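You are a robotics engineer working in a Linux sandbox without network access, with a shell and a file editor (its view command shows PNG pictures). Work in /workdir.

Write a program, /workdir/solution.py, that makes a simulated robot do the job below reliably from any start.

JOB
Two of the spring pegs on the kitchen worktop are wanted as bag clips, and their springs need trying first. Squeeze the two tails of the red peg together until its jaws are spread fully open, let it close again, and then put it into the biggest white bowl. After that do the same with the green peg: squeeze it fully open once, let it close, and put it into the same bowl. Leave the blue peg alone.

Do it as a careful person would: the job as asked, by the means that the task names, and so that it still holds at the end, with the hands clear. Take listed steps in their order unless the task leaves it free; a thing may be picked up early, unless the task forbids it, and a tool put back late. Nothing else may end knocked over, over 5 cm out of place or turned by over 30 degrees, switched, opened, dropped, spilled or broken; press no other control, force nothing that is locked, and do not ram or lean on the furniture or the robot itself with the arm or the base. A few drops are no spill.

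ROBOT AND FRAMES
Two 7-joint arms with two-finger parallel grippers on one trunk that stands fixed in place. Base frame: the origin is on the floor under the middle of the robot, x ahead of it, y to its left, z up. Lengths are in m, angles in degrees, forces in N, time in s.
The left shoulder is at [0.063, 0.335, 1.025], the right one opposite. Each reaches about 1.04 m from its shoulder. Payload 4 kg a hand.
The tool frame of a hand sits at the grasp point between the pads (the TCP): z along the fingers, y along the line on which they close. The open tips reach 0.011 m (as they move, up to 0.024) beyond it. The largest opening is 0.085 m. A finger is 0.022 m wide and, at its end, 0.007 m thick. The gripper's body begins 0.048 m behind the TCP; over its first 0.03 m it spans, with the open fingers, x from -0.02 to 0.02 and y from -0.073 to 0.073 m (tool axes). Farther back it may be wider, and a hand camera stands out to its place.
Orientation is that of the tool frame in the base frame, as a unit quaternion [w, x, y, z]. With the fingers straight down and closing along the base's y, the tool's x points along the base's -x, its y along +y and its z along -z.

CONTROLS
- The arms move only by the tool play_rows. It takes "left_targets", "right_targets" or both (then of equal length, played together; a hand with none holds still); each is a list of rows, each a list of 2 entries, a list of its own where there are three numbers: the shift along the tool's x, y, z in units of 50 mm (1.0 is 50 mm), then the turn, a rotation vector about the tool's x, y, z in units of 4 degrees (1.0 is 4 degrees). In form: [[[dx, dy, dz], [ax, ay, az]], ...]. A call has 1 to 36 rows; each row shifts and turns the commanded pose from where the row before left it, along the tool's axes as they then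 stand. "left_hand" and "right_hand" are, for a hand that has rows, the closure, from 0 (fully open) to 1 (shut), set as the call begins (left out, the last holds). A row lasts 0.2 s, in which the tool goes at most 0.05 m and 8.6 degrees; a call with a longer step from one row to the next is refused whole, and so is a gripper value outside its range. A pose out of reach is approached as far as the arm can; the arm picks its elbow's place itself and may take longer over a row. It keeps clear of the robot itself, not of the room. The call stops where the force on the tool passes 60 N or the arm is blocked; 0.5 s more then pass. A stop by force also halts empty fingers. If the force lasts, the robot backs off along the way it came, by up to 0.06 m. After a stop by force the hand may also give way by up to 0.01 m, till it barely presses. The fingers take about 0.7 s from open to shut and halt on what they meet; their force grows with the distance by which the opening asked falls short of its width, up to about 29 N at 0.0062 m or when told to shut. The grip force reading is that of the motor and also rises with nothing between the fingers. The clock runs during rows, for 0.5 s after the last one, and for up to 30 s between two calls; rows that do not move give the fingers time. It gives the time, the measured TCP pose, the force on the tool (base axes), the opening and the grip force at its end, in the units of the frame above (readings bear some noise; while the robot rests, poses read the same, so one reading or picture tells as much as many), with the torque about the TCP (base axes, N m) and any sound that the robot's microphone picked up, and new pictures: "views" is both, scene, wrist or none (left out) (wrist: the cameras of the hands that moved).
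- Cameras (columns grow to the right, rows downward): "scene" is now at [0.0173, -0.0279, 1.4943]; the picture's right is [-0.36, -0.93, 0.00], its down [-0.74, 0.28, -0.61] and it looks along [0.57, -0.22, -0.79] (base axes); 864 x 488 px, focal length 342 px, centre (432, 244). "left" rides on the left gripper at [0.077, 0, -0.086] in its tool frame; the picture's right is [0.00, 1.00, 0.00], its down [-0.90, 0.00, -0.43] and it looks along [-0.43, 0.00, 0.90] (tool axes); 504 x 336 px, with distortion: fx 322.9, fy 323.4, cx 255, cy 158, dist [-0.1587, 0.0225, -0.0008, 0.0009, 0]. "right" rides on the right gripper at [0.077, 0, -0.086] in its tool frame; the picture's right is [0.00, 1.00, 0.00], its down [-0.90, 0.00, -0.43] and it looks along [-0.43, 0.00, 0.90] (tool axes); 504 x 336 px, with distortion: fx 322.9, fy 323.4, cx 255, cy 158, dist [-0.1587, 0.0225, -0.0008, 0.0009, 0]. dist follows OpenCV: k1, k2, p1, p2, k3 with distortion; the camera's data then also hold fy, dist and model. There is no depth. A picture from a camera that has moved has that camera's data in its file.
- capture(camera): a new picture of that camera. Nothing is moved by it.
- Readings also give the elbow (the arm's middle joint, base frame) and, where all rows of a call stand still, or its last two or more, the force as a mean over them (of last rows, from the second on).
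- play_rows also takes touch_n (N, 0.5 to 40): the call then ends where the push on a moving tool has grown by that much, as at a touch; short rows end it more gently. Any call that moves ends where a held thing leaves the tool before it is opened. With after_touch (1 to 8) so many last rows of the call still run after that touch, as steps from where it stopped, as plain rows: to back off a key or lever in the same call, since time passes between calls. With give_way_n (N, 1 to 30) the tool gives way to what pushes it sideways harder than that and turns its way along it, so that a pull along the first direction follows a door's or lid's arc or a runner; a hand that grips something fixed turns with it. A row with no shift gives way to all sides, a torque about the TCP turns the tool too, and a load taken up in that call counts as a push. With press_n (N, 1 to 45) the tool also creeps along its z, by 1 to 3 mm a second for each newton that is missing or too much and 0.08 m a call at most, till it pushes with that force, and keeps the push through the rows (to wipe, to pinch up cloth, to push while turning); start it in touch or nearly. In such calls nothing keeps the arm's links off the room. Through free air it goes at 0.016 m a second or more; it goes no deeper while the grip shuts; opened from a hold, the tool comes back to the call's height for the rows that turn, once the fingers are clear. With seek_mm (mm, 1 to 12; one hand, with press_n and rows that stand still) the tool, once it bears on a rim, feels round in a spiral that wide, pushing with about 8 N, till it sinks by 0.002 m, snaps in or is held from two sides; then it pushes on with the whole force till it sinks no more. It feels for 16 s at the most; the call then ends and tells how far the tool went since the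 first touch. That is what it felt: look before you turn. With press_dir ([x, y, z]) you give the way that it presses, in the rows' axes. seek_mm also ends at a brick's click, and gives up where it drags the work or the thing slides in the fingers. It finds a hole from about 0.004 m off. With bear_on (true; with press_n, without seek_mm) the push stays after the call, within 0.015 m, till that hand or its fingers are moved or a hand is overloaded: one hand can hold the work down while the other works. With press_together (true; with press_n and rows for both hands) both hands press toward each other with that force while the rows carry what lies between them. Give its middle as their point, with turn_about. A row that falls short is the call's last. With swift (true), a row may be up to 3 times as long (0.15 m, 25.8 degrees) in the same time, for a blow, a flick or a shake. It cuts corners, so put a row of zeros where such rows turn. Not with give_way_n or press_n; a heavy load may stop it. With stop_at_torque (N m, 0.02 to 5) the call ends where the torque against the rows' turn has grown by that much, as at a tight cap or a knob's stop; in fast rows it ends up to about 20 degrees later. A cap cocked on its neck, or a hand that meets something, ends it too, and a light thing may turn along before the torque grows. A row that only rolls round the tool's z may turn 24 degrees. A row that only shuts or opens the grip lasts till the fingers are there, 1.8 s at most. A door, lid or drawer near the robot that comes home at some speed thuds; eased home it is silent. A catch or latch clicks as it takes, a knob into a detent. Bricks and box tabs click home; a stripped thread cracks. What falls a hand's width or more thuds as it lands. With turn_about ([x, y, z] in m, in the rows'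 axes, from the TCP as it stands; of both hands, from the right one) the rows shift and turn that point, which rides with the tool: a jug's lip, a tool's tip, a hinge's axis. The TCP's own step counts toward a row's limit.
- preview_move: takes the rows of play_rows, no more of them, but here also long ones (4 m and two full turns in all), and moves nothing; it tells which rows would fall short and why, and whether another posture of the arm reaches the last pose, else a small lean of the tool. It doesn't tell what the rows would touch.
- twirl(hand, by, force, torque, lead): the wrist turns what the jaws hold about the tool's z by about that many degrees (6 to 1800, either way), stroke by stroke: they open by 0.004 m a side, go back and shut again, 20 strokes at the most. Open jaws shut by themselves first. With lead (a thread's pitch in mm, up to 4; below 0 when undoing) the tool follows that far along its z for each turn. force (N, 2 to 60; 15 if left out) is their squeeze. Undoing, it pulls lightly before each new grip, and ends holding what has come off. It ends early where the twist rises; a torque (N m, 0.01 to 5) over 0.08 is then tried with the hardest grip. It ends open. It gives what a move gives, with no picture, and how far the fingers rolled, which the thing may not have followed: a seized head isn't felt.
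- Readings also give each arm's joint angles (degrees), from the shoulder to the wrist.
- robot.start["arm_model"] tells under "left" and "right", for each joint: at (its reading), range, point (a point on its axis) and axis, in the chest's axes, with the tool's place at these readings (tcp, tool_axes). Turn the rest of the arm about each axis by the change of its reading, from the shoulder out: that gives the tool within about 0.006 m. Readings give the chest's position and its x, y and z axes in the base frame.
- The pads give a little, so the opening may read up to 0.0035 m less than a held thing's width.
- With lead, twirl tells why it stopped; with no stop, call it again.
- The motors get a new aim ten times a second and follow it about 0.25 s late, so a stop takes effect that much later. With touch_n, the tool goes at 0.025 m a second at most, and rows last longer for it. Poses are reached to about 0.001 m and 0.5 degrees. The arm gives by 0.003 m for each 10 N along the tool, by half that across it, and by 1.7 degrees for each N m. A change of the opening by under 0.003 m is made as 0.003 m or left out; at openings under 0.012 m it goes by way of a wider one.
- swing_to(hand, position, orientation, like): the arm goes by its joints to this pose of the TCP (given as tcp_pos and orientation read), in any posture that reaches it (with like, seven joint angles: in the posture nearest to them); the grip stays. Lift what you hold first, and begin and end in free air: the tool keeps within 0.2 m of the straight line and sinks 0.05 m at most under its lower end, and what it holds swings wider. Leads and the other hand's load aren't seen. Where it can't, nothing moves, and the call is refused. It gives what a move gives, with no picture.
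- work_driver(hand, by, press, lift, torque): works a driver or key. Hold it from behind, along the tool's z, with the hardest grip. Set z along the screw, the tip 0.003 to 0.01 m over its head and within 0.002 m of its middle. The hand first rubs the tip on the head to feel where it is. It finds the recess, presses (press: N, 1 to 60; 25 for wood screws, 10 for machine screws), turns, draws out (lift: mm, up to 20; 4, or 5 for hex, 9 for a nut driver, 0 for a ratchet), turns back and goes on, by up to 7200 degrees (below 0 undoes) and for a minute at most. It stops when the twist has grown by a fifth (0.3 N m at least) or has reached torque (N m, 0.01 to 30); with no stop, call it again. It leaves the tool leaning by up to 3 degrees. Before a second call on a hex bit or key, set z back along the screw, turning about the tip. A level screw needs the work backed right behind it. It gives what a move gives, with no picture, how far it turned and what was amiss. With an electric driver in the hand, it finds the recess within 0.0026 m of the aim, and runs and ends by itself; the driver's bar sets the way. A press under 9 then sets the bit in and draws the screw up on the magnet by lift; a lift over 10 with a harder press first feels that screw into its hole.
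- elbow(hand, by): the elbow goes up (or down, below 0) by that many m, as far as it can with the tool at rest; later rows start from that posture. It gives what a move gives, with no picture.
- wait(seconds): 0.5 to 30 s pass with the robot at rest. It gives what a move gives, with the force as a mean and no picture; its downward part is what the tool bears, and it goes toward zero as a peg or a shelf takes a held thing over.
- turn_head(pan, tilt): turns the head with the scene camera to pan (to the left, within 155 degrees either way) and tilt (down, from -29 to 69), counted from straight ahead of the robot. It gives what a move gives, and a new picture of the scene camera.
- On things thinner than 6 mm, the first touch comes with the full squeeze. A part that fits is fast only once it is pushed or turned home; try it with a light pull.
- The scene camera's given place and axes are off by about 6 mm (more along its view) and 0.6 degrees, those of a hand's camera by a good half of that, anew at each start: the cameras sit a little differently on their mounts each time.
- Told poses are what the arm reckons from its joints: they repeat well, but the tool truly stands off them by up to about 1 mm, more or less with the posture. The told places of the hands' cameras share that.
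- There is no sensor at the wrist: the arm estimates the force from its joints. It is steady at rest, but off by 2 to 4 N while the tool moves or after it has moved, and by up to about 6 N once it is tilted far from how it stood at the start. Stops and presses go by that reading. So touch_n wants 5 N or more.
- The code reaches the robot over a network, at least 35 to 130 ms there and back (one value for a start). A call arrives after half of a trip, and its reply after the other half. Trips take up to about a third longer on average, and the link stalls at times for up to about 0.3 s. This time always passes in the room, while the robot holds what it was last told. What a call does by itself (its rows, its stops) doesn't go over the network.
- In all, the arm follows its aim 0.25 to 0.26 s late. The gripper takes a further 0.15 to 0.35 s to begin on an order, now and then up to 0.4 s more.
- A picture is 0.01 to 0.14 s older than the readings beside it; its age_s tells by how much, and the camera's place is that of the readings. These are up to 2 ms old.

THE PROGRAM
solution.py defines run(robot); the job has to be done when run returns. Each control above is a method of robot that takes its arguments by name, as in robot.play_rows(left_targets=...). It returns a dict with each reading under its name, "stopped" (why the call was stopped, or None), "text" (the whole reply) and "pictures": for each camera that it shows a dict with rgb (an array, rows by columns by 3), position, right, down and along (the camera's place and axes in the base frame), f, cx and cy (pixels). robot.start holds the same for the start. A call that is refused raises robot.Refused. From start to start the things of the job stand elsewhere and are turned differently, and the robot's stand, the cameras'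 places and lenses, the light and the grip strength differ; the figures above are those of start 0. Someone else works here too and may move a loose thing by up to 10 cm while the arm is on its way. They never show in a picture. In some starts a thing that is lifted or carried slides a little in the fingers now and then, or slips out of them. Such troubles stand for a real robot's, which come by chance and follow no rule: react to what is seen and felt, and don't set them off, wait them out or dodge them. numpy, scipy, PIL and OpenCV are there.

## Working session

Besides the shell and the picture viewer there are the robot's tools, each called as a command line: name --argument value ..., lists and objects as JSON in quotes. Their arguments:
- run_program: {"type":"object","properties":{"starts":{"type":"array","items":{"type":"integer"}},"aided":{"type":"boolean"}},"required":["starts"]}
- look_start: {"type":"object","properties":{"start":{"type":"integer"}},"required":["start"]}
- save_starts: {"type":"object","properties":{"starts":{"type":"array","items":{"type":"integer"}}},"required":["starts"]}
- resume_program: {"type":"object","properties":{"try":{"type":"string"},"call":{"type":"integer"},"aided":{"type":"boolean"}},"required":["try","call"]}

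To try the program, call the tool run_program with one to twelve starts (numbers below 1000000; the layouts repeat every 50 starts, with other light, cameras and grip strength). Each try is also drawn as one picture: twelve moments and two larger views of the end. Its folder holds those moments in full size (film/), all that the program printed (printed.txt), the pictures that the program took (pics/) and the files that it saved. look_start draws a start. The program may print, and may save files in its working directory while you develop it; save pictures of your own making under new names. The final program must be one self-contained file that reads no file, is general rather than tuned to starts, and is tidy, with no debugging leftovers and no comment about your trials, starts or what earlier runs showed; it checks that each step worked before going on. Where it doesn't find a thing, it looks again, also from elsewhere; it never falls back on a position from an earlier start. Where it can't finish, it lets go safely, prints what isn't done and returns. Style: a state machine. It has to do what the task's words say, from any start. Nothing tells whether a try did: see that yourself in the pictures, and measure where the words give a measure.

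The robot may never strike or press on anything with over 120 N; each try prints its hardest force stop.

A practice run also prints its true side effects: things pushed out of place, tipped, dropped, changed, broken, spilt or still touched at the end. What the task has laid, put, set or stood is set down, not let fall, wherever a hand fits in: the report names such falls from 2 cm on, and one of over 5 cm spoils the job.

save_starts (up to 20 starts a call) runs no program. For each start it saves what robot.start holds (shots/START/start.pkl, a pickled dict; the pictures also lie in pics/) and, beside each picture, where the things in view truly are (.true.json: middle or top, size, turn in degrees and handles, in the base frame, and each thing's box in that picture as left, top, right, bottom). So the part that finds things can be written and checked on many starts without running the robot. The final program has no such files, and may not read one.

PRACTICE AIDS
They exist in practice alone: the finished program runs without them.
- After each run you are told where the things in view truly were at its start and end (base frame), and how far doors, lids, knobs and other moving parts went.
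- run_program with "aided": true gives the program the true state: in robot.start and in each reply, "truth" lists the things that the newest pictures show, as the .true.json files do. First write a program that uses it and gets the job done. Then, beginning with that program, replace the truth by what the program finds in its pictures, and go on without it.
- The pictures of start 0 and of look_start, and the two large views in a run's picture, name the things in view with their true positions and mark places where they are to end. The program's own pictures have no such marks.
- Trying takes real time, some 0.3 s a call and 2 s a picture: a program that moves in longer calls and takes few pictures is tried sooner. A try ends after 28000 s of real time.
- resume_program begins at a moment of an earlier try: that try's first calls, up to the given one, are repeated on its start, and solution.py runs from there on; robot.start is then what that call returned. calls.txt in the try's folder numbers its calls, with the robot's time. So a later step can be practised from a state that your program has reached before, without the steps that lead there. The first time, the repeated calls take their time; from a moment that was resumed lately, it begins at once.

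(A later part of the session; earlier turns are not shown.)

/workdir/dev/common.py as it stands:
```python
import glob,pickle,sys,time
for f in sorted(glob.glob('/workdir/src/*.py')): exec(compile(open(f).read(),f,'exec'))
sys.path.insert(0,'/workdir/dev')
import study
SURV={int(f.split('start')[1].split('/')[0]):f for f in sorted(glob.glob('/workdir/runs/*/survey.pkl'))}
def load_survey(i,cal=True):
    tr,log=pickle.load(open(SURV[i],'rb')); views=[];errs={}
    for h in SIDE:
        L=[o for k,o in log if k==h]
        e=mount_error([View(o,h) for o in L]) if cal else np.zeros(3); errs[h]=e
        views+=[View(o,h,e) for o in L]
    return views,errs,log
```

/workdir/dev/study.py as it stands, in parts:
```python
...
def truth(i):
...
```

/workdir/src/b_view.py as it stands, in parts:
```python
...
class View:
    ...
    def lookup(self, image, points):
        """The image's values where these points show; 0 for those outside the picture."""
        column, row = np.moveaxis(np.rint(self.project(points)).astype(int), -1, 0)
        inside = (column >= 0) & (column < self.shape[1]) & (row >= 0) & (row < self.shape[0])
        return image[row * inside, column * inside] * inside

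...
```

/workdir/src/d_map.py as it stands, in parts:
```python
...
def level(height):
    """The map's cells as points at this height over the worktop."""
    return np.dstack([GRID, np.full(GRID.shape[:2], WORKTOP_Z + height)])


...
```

View /workdir/pics/s5.png

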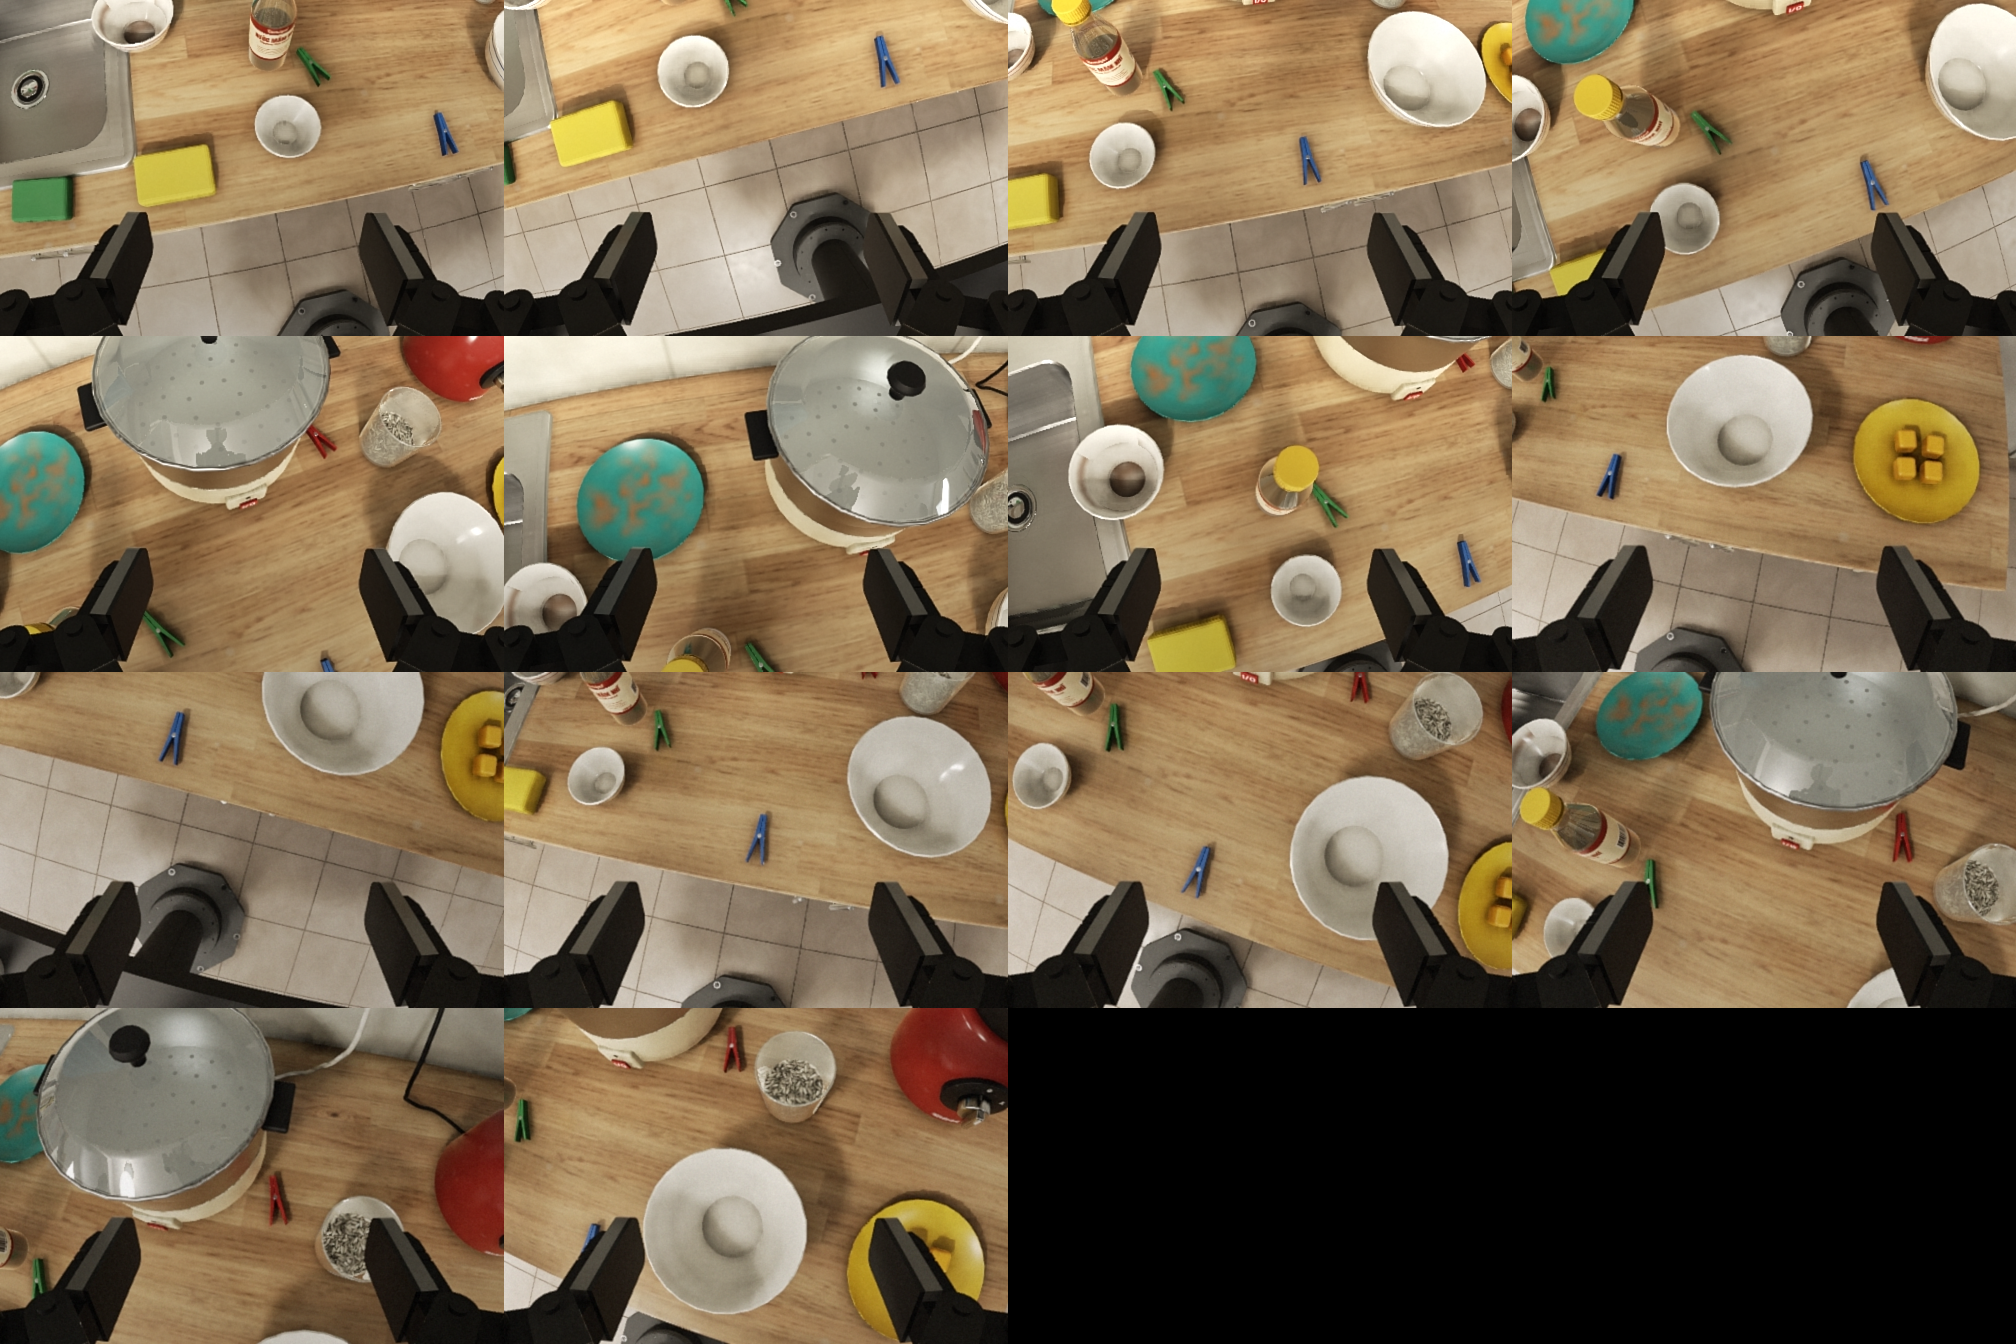

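View /workdir/pics/s5_scene.png

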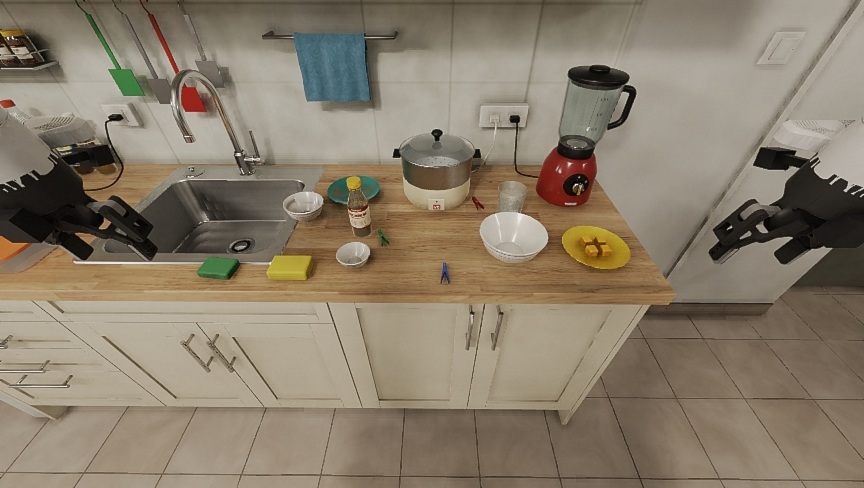

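```bash
cd /workdir && sed -e 's/^LOOK=.*/LOOK=[(.48,.36,1.2,52,-8,-8),(.48,.22,1.2,36,-5,-10),(.48,.08,1.2,54,-8,-10),(.62,.10,1.2,33,-10,-20),(.74,.02,1.2,46,-15,-20),(.80,.17,1.2,50,-8,-10),(.72,.30,1.2,38,-8,-10)]/' dev/e4.py > dev/e5.py && sed -i 's/^            print(h,np.round.*/            if o["stopped"] or "out of reach" in o["text"]: print(h,v,o["stopped"])/; s/^        print(h,o.*/        pass/' dev/e5.py && cp dev/e5.py solution.py && tail -16 solution.py
```

```text
LOOK=[(.48,.36,1.2,52,-8,-8),(.48,.22,1.2,36,-5,-10),(.48,.08,1.2,54,-8,-10),(.62,.10,1.2,33,-10,-20),(.74,.02,1.2,46,-15,-20),(.80,.17,1.2,50,-8,-10),(.72,.30,1.2,38,-8,-10)]
PARK=(.36,.44,1.2,10,0,0)
def run(robot):
    log=[]
    for h,s in SIDE.items():
        p=np.array(PARK)*[1,s,1,1,s,s];x,y,z,w=attitude(*p[3:]).as_quat()
        o=robot.swing_to(hand=h,position=p[:3].tolist(),orientation=[w,x,y,z],like=[-20,0,0,80,0,90,20])
        pass
    o=robot.turn_head(pan=0,tilt=42);log.append(('scene',o))
    for h,s in SIDE.items():
        for v in LOOK+[PARK]:
            p=np.array(v)*[1,s,1,1,s,s]
            o=robot.play_rows(**{h+'_targets':rows(pose_of(o,h),p)},views='wrist' if v!=PARK else 'none')
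            if o["stopped"] or "out of reach" in o["text"]: print(h,v,o["stopped"])
            if v!=PARK: log.append((h,o))
    pickle.dump((robot.start['truth'],log),open('survey.pkl','wb'))
```

run_program --starts '[0,1,5,7,10,12,15,19]' --aided true

```text
start 0: the program ran to its end; ended at 46 s after 19 calls; force stops 0; side effects: none; picture: runs/008_start0/film.png
truly, at the start (base frame, m): first peg lever middle [0.674, -0.033, 0.915], turned to -0.0 degrees (shut 0.0, open 24.0); clothes peg middle [0.67, -0.023, 0.915], turned 30.0 degrees; noodle bowl middle [0.623, -0.197, 0.946], turned 123.0 degrees; fifth peg lever middle [0.55, 0.01, 0.915], turned to -0.0 degrees (shut 0.0, open 24.0); clothes peg middle [0.557, 0.018, 0.915], turned -32.0 degrees; clothes peg middle [0.539, -0.036, 0.915], turned 180.0 degrees; fourth peg lever middle [0.541, -0.025, 0.915], turned to -0.0 degrees (shut 0.0, open 24.0); dipping dish middle [0.58, 0.2, 0.927], turned 180.0 degrees; dish sponge middle [0.545, 0.35, 0.925]; dipping sauce bottle middle [0.7, 0.2, 0.994], turned -90.0 degrees; mango cube middle [0.612, -0.413, 0.925], turned -171.0 degrees
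truly, at the end (base frame, m): first peg lever middle [0.674, -0.033, 0.915], turned to -0.0 degrees (shut 0.0, open 24.0); clothes peg middle [0.67, -0.023, 0.915], turned 30.0 degrees; noodle bowl middle [0.623, -0.197, 0.946], turned 123.0 degrees; fifth peg lever middle [0.55, 0.01, 0.915], turned to -0.0 degrees (shut 0.0, open 24.0); clothes peg middle [0.557, 0.018, 0.915], turned -32.0 degrees; dish sponge middle [0.545, 0.35, 0.925]; green scouring sponge middle [0.545, 0.53, 0.922]; mango cube middle [0.612, -0.413, 0.925], turned -171.0 degrees; mango cube middle [0.613, -0.448, 0.925], turned -176.0 degrees; mango plate middle [0.63, -0.43, 0.919], turned 171.0 degrees; mango cube middle [0.649, -0.449, 0.925], turned 180.0 degrees; mango cube middle [0.65, -0.412, 0.925], turned -169.0 degrees; dipping dish middle [0.58, 0.2, 0.927], turned 180.0 degrees; dipping sauce bottle lid middle [0.7, 0.2, 1.073], turned -90.0 degrees
truly, parts that move: first peg lever turns from 0 (shut) to 24 (open) degrees: -0 at the start, -0 to -0 on the way, -0 at the end; fifth peg lever turns from 0 (shut) to 24 (open) degrees: -0 at the start, -0 to -0 on the way, -0 at the end; fourth peg lever turns from 0 (shut) to 24 (open) degrees: -0 at the start, -0 to -0 on the way, -0 at the end; steamer switch slides from 0 (shut) to 2 (open) mm: -0 at the start, -0 to -0 on the way, -0 at the end; blender speed dial turns from 0 (shut) to 120 (open) degrees: 0 at the start, 0 to 0 on the way, 0 at the end; blender drive turns from 0 (shut) to 180 (open) degrees: -0 at the start, -0 to -0 on the way, -0 at the end

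start 1: the program ran to its end; ended at 43 s after 19 calls; force stops 0; side effects: none; picture: runs/008_start1/film.png
truly, at the start (base frame, m): first peg lever middle [0.569, -0.056, 0.915], turned to -0.0 degrees (shut 0.0, open 24.0); clothes peg middle [0.567, -0.067, 0.915], turned -178.0 degrees; noodle bowl middle [0.651, -0.217, 0.946], turned -73.0 degrees; fifth peg lever middle [0.654, 0.082, 0.915], turned to -0.0 degrees (shut 0.0, open 24.0); clothes peg middle [0.654, 0.071, 0.915], turned -166.0 degrees; clothes peg middle [0.589, -0.036, 0.915], turned 180.0 degrees; fourth peg lever middle [0.591, -0.025, 0.915], turned to -0.0 degrees (shut 0.0, open 24.0); dipping dish middle [0.63, 0.2, 0.927], turned 180.0 degrees; dish sponge middle [0.595, 0.35, 0.925]; dipping sauce bottle lid middle [0.75, 0.2, 1.073], turned -90.0 degrees
truly, at the end (base frame, m): first peg lever middle [0.569, -0.056, 0.915], turned to -0.0 degrees (shut 0.0, open 24.0); clothes peg middle [0.567, -0.067, 0.915], turned -178.0 degrees; noodle bowl middle [0.651, -0.217, 0.946], turned -73.0 degrees; fifth peg lever middle [0.654, 0.082, 0.915], turned to -0.0 degrees (shut 0.0, open 24.0); clothes peg middle [0.654, 0.071, 0.915], turned -166.0 degrees; dish sponge middle [0.595, 0.35, 0.925]; green scouring sponge middle [0.595, 0.53, 0.922]; mango cube middle [0.662, -0.414, 0.925], turned -171.0 degrees; mango cube middle [0.663, -0.449, 0.925], turned -176.0 degrees; mango plate middle [0.68, -0.43, 0.919], turned 171.0 degrees; mango cube middle [0.699, -0.449, 0.925], turned 180.0 degrees; mango cube middle [0.7, -0.412, 0.925], turned -169.0 degrees
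truly, parts that move: first peg lever turns from 0 (shut) to 24 (open) degrees: -0 at the start, -0 to -0 on the way, -0 at the end; fifth peg lever turns from 0 (shut) to 24 (open) degrees: -0 at the start, -0 to -0 on the way, -0 at the end; fourth peg lever turns from 0 (shut) to 24 (open) degrees: -0 at the start, -0 to -0 on the way, -0 at the end; steamer switch slides from 0 (shut) to 2 (open) mm: -0 at the start, -0 to -0 on the way, -0 at the end; blender speed dial turns from 0 (shut) to 120 (open) degrees: 0 at the start, 0 to 0 on the way, 0 at the end; blender drive turns from 0 (shut) to 180 (open) degrees: -0 at the start, -0 to -0 on the way, -0 at the end

start 5: the program ran to its end; ended at 44 s after 19 calls; force stops 0; side effects: none; picture: runs/008_start5/film.png
truly, at the start (base frame, m): first peg lever middle [0.89, -0.133, 0.915], turned to -0.0 degrees (shut 0.0, open 24.0); clothes peg middle [0.892, -0.143, 0.915], turned -163.0 degrees; noodle bowl middle [0.671, -0.203, 0.946], turned 23.0 degrees; fifth peg lever middle [0.722, 0.145, 0.915], turned to -0.0 degrees (shut 0.0, open 24.0); clothes peg middle [0.724, 0.135, 0.915], turned -157.0 degrees; clothes peg middle [0.589, -0.036, 0.915], turned 180.0 degrees; fourth peg lever middle [0.591, -0.025, 0.915], turned to -0.0 degrees (shut 0.0, open 24.0); dipping dish middle [0.63, 0.2, 0.927], turned 180.0 degrees; dipping sauce bottle lid middle [0.75, 0.2, 1.073], turned -90.0 degrees; dish sponge middle [0.595, 0.35, 0.925]
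truly, at the end (base frame, m): first peg lever middle [0.89, -0.133, 0.915], turned to -0.0 degrees (shut 0.0, open 24.0); clothes peg middle [0.892, -0.143, 0.915], turned -163.0 degrees; noodle bowl middle [0.671, -0.203, 0.946], turned 23.0 degrees; fifth peg lever middle [0.722, 0.145, 0.915], turned to -0.0 degrees (shut 0.0, open 24.0); clothes peg middle [0.724, 0.135, 0.915], turned -157.0 degrees; dish sponge middle [0.595, 0.35, 0.925]; green scouring sponge middle [0.595, 0.53, 0.922]; mango cube middle [0.663, -0.449, 0.925], turned -176.0 degrees; mango cube middle [0.662, -0.414, 0.925], turned -171.0 degrees; mango plate middle [0.68, -0.43, 0.919], turned 171.0 degrees; mango cube middle [0.699, -0.449, 0.925], turned 180.0 degrees; mango cube middle [0.7, -0.412, 0.925], turned -169.0 degrees
truly, parts that move: first peg lever turns from 0 (shut) to 24 (open) degrees: -0 at the start, -0 to -0 on the way, -0 at the end; fifth peg lever turns from 0 (shut) to 24 (open) degrees: -0 at the start, -0 to -0 on the way, -0 at the end; fourth peg lever turns from 0 (shut) to 24 (open) degrees: -0 at the start, -0 to -0 on the way, -0 at the end; steamer switch slides from 0 (shut) to 2 (open) mm: -0 at the start, -0 to -0 on the way, -0 at the end; blender speed dial turns from 0 (shut) to 120 (open) degrees: 0 at the start, 0 to 0 on the way, 0 at the end; blender drive turns from 0 (shut) to 180 (open) degrees: -0 at the start, -0 to -0 on the way, -0 at the end

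start 7: the program ran to its end; ended at 45 s after 19 calls; force stops 0; side effects: none; picture: runs/008_start7/film.png
truly, at the start (base frame, m): first peg lever middle [0.826, 0.223, 0.915], turned to -0.0 degrees (shut 0.0, open 24.0); clothes peg middle [0.82, 0.231, 0.915], turned 47.0 degrees; noodle bowl middle [0.676, -0.177, 0.946], turned 94.0 degrees; fifth peg lever middle [0.565, 0.281, 0.915], turned to -0.0 degrees (shut 0.0, open 24.0); clothes peg middle [0.554, 0.281, 0.915], turned 98.0 degrees; clothes peg middle [0.589, 0.014, 0.915], turned 180.0 degrees; fourth peg lever middle [0.591, 0.025, 0.915], turned to -0.0 degrees (shut 0.0, open 24.0); dipping dish middle [0.63, 0.25, 0.927], turned 180.0 degrees; dish sponge middle [0.595, 0.4, 0.925]; dipping sauce bottle lid middle [0.75, 0.25, 1.073], turned -90.0 degrees; dipping sauce bottle middle [0.75, 0.25, 0.994], turned -90.0 degrees
truly, at the end (base frame, m): first peg lever middle [0.826, 0.223, 0.915], turned to -0.0 degrees (shut 0.0, open 24.0); clothes peg middle [0.82, 0.231, 0.915], turned 47.0 degrees; noodle bowl middle [0.676, -0.177, 0.946], turned 94.0 degrees; fifth peg lever middle [0.565, 0.281, 0.915], turned to -0.0 degrees (shut 0.0, open 24.0); clothes peg middle [0.554, 0.281, 0.915], turned 98.0 degrees; dish sponge middle [0.595, 0.4, 0.925]; green scouring sponge middle [0.595, 0.58, 0.922]; mango cube middle [0.663, -0.399, 0.925], turned -176.0 degrees; mango cube middle [0.662, -0.364, 0.925], turned -171.0 degrees; dipping dish middle [0.63, 0.25, 0.927], turned 180.0 degrees; mango plate middle [0.68, -0.38, 0.919], turned 171.0 degrees; mango cube middle [0.699, -0.399, 0.925], turned 180.0 degrees; mango cube middle [0.7, -0.362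, 0.925], turned -169.0 degrees
truly, parts that move: first peg lever turns from 0 (shut) to 24 (open) degrees: -0 at the start, -0 to -0 on the way, -0 at the end; fifth peg lever turns from 0 (shut) to 24 (open) degrees: -0 at the start, -0 to -0 on the way, -0 at the end; fourth peg lever turns from 0 (shut) to 24 (open) degrees: -0 at the start, -0 to -0 on the way, -0 at the end; steamer switch slides from 0 (shut) to 2 (open) mm: -0 at the start, -0 to -0 on the way, -0 at the end; blender speed dial turns from 0 (shut) to 120 (open) degrees: 0 at the start, 0 to 0 on the way, 0 at the end; blender drive turns from 0 (shut) to 180 (open) degrees: -0 at the start, -0 to -0 on the way, -0 at the end

start 10: the program ran to its end; ended at 46 s after 19 calls; force stops 0; side effects: none; picture: runs/008_start10/film.png
truly, at the start (base frame, m): first peg lever middle [0.624, 0.113, 0.915], turned to -0.0 degrees (shut 0.0, open 24.0); clothes peg middle [0.613, 0.112, 0.915], turned 108.0 degrees; noodle bowl middle [0.539, -0.11, 0.946], turned 90.0 degrees; fifth peg lever middle [0.669, 0.095, 0.915], turned to -0.0 degrees (shut 0.0, open 24.0); clothes peg middle [0.658, 0.097, 0.915], turned 90.0 degrees; clothes peg middle [0.539, 0.064, 0.915], turned 180.0 degrees; fourth peg lever middle [0.541, 0.075, 0.915], turned to -0.0 degrees (shut 0.0, open 24.0); mango cube middle [0.612, -0.313, 0.925], turned -171.0 degrees; dipping dish middle [0.58, 0.3, 0.927], turned 180.0 degrees; dipping sauce bottle lid middle [0.7, 0.3, 1.073], turned -90.0 degrees; mango cube middle [0.613, -0.348, 0.925], turned -176.0 degrees; mango cube middle [0.65, -0.312, 0.925], turned -169.0 degrees; mango plate middle [0.63, -0.33, 0.919], turned 171.0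 degrees; mango cube middle [0.649, -0.349, 0.925], turned 180.0 degrees
truly, at the end (base frame, m): first peg lever middle [0.624, 0.113, 0.915], turned to -0.0 degrees (shut 0.0, open 24.0); clothes peg middle [0.613, 0.112, 0.915], turned 108.0 degrees; noodle bowl middle [0.539, -0.11, 0.946], turned 90.0 degrees; fifth peg lever middle [0.669, 0.095, 0.915], turned to -0.0 degrees (shut 0.0, open 24.0); clothes peg middle [0.658, 0.097, 0.915], turned 90.0 degrees; dish sponge middle [0.545, 0.45, 0.925]; dipping dish middle [0.58, 0.3, 0.927], turned 180.0 degrees; green scouring sponge middle [0.545, 0.63, 0.922]; mango cube middle [0.613, -0.348, 0.925], turned -176.0 degrees; dipping sauce bottle lid middle [0.7, 0.3, 1.073], turned -90.0 degrees; mango cube middle [0.612, -0.313, 0.925], turned -171.0 degrees; mango plate middle [0.63, -0.33, 0.919], turned 171.0 degrees; mango cube middle [0.649, -0.349, 0.925], turned 180.0 degrees; mango cube middle [0.65, -0.312, 0.925], turned -169.0 degrees; dipping sauce bottle middle [0.7, 0.3, 0.994], turned -90.0 degrees
truly, parts that move: first peg lever turns from 0 (shut) to 24 (open) degrees: -0 at the start, -0 to -0 on the way, -0 at the end; fifth peg lever turns from 0 (shut) to 24 (open) degrees: -0 at the start, -0 to -0 on the way, -0 at the end; fourth peg lever turns from 0 (shut) to 24 (open) degrees: -0 at the start, -0 to -0 on the way, -0 at the end; steamer switch slides from 0 (shut) to 2 (open) mm: -0 at the start, -0 to -0 on the way, -0 at the end; blender speed dial turns from 0 (shut) to 120 (open) degrees: 0 at the start, 0 to 0 on the way, 0 at the end

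start 12: the program ran to its end; ended at 46 s after 19 calls; force stops 0; side effects: none; picture: runs/008_start12/film.png
truly, at the start (base frame, m): first peg lever middle [0.701, 0.016, 0.915], turned to -0.0 degrees (shut 0.0, open 24.0); clothes peg middle [0.703, 0.005, 0.915], turned -163.0 degrees; noodle bowl middle [0.69, -0.12, 0.946], turned 171.0 degrees; fifth peg lever middle [0.613, 0.059, 0.915], turned to -0.0 degrees (shut 0.0, open 24.0); clothes peg middle [0.617, 0.069, 0.915], turned -8.0 degrees; fourth peg lever middle [0.591, 0.025, 0.915], turned to -0.0 degrees (shut 0.0, open 24.0); clothes peg middle [0.589, 0.014, 0.915], turned 180.0 degrees; dipping dish middle [0.63, 0.25, 0.927], turned 180.0 degrees; dish sponge middle [0.595, 0.4, 0.925]
truly, at the end (base frame, m): first peg lever middle [0.701, 0.016, 0.915], turned to -0.0 degrees (shut 0.0, open 24.0); clothes peg middle [0.703, 0.005, 0.915], turned -163.0 degrees; noodle bowl middle [0.69, -0.12, 0.946], turned 171.0 degrees; fifth peg lever middle [0.613, 0.059, 0.915], turned to -0.0 degrees (shut 0.0, open 24.0); clothes peg middle [0.617, 0.069, 0.915], turned -8.0 degrees; dish sponge middle [0.595, 0.4, 0.925]; green scouring sponge middle [0.595, 0.58, 0.922]; mango cube middle [0.663, -0.399, 0.925], turned -176.0 degrees; mango cube middle [0.662, -0.364, 0.925], turned -171.0 degrees; dipping dish middle [0.63, 0.25, 0.927], turned 180.0 degrees; mango plate middle [0.68, -0.38, 0.919], turned 171.0 degrees; mango cube middle [0.699, -0.399, 0.925], turned 180.0 degrees; mango cube middle [0.7, -0.362, 0.925], turned -169.0 degrees
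truly, parts that move: first peg lever turns from 0 (shut) to 24 (open) degrees: -0 at the start, -0 to -0 on the way, -0 at the end; fifth peg lever turns from 0 (shut) to 24 (open) degrees: -0 at the start, -0 to -0 on the way, -0 at the end; fourth peg lever turns from 0 (shut) to 24 (open) degrees: -0 at the start, -0 to -0 on the way, -0 at the end; steamer switch slides from 0 (shut) to 2 (open) mm: -0 at the start, -0 to -0 on the way, -0 at the end; blender speed dial turns from 0 (shut) to 120 (open) degrees: 0 at the start, 0 to 0 on the way, 0 at the end; blender drive turns from 0 (shut) to 180 (open) degrees: -0 at the start, -0 to -0 on the way, -0 at the end

start 15: the program ran to its end; ended at 44 s after 19 calls; force stops 0; side effects: none; picture: runs/008_start15/film.png
truly, at the start (base frame, m): first peg lever middle [0.562, 0.022, 0.915], turned to -0.0 degrees (shut 0.0, open 24.0); clothes peg middle [0.564, 0.011, 0.915], turned -160.0 degrees; noodle bowl middle [0.611, -0.198, 0.946], turned -173.0 degrees; fifth peg lever middle [0.698, 0.158, 0.915], turned to -0.0 degrees (shut 0.0, open 24.0); clothes peg middle [0.696, 0.148, 0.915], turned 175.0 degrees; clothes peg middle [0.539, -0.036, 0.915], turned 180.0 degrees; fourth peg lever middle [0.541, -0.025, 0.915], turned to -0.0 degrees (shut 0.0, open 24.0); dipping dish middle [0.58, 0.2, 0.927], turned 180.0 degrees; dipping sauce bottle lid middle [0.7, 0.2, 1.073], turned -90.0 degrees; dish sponge middle [0.545, 0.35, 0.925]; dipping sauce bottle middle [0.7, 0.2, 0.994], turned -90.0 degrees
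truly, at the end (base frame, m): first peg lever middle [0.562, 0.022, 0.915], turned to -0.0 degrees (shut 0.0, open 24.0); clothes peg middle [0.564, 0.011, 0.915], turned -160.0 degrees; noodle bowl middle [0.611, -0.198, 0.946], turned -173.0 degrees; fifth peg lever middle [0.698, 0.158, 0.915], turned to -0.0 degrees (shut 0.0, open 24.0); clothes peg middle [0.696, 0.148, 0.915], turned 175.0 degrees; dish sponge middle [0.545, 0.35, 0.925]; green scouring sponge middle [0.545, 0.53, 0.922]; mango cube middle [0.612, -0.413, 0.925], turned -171.0 degrees; mango cube middle [0.613, -0.448, 0.925], turned -176.0 degrees; mango plate middle [0.63, -0.43, 0.919], turned 171.0 degrees; mango cube middle [0.649, -0.449, 0.925], turned 180.0 degrees; mango cube middle [0.65, -0.412, 0.925], turned -169.0 degrees; dipping dish middle [0.58, 0.2, 0.927], turned 180.0 degrees; dipping sauce bottle lid middle [0.7, 0.2, 1.073], turned -90.0 degrees
truly, parts that move: first peg lever turns from 0 (shut) to 24 (open) degrees: -0 at the start, -0 to -0 on the way, -0 at the end; fifth peg lever turns from 0 (shut) to 24 (open) degrees: -0 at the start, -0 to -0 on the way, -0 at the end; fourth peg lever turns from 0 (shut) to 24 (open) degrees: -0 at the start, -0 to -0 on the way, -0 at the end; steamer switch slides from 0 (shut) to 2 (open) mm: -0 at the start, -0 to -0 on the way, -0 at the end; blender speed dial turns from 0 (shut) to 120 (open) degrees: 0 at the start, 0 to 0 on the way, 0 at the end; blender drive turns from 0 (shut) to 180 (open) degrees: -0 at the start, -0 to -0 on the way, -0 at the end

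start 19: the program ran to its end; ended at 44 s after 19 calls; force stops 0; side effects: none; picture: runs/008_start19/film.png
truly, at the start (base frame, m): first peg lever middle [0.637, 0.029, 0.915], turned to -0.0 degrees (shut 0.0, open 24.0); clothes peg middle [0.637, 0.039, 0.915], turned 9.0 degrees; noodle bowl middle [0.627, -0.094, 0.946], turned -94.0 degrees; fifth peg lever middle [0.774, 0.2, 0.915], turned to -0.0 degrees (shut 0.0, open 24.0); clothes peg middle [0.768, 0.191, 0.915], turned 158.0 degrees; clothes peg middle [0.539, 0.014, 0.915], turned 180.0 degrees; fourth peg lever middle [0.541, 0.025, 0.915], turned to -0.0 degrees (shut 0.0, open 24.0); dipping dish middle [0.58, 0.25, 0.927], turned 180.0 degrees; dipping sauce bottle lid middle [0.7, 0.25, 1.073], turned -90.0 degrees; mango cube middle [0.612, -0.363, 0.925], turned -171.0 degrees; dish sponge middle [0.545, 0.4, 0.925]; mango cube middle [0.613, -0.398, 0.925], turned -176.0 degrees; mango cube middle [0.65, -0.362, 0.925], turned -169.0 degrees; mango plate middle [0.63, -0.38, 0.919], turned 171.0 degrees
truly, at the end (base frame, m): first peg lever middle [0.637, 0.029, 0.915], turned to -0.0 degrees (shut 0.0, open 24.0); clothes peg middle [0.637, 0.039, 0.915], turned 9.0 degrees; noodle bowl middle [0.627, -0.094, 0.946], turned -94.0 degrees; fifth peg lever middle [0.774, 0.2, 0.915], turned to -0.0 degrees (shut 0.0, open 24.0); clothes peg middle [0.768, 0.191, 0.915], turned 158.0 degrees; dish sponge middle [0.545, 0.4, 0.925]; green scouring sponge middle [0.545, 0.58, 0.922]; mango cube middle [0.613, -0.398, 0.925], turned -176.0 degrees; mango cube middle [0.612, -0.363, 0.925], turned -171.0 degrees; mango plate middle [0.63, -0.38, 0.919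], turned 171.0 degrees; dipping dish middle [0.58, 0.25, 0.927], turned 180.0 degrees; mango cube middle [0.649, -0.399, 0.925], turned 180.0 degrees; mango cube middle [0.65, -0.362, 0.925], turned -169.0 degrees; dipping sauce bottle lid middle [0.7, 0.25, 1.073], turned -90.0 degrees; dipping sauce bottle middle [0.7, 0.25, 0.994], turned -90.0 degrees
truly, parts that move: first peg lever turns from 0 (shut) to 24 (open) degrees: -0 at the start, -0 to -0 on the way, -0 at the end; fifth peg lever turns from 0 (shut) to 24 (open) degrees: -0 at the start, -0 to -0 on the way, -0 at the end; fourth peg lever turns from 0 (shut) to 24 (open) degrees: -0 at the start, -0 to -0 on the way, -0 at the end; steamer switch slides from 0 (shut) to 2 (open) mm: -0 at the start, -0 to -0 on the way, -0 at the end; blender speed dial turns from 0 (shut) to 120 (open) degrees: 0 at the start, 0 to 0 on the way, 0 at the end; blender drive turns from 0 (shut) to 180 (open) degrees: -0 at the start, -0 to -0 on the way, -0 at the end
```

```bash
cd /workdir && cat > dev/t7.py <<'E'
exec(open('/workdir/dev/common.py').read())
ims=[]
for i in [5,7]:
    views,errs,log=load_survey(i); tr=study.truth(i)
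    row=[]
    for h in (0.015,0.06,0.11,0.165):
        P=level(h)
        seen=sum(v.lookup(v.unhidden,P).astype(float) for v in views)
        wood=sum(v.lookup(v.wood,P).astype(float) for v in views)
        A=(seen-wood)/(seen+0.7)
        im=cv2.applyColorMap(np.uint8(A*255),cv2.COLORMAP_TURBO)
        row.append(cv2.resize(im[::-1,::-1],None,fx=1.8,fy=1.8,interpolation=cv2.INTER_NEAREST))
    ims.append(np.hstack(row))
    row=[]
    for h in (0.015,0.06,0.11,0.165):
        P=level(h)
        seen=sum(v.lookup(v.unhidden,P).astype(float) for v in views)
        rgb=np.dstack([sum(v.lookup(v.rgb[...,c]*v.unhidden,P).astype(float) for v in views) for c in (2,1,0)])/np.maximum(seen,1)[...,None]
        row.append(cv2.resize(np.uint8(rgb)[::-1,::-1],None,fx=1.8,fy=1.8))
    ims.append(np.hstack(row))
cv2.imwrite('/workdir/dev/a.png',np.vstack(ims))
E
python3 dev/t7.py
```

```text
(no output)
```

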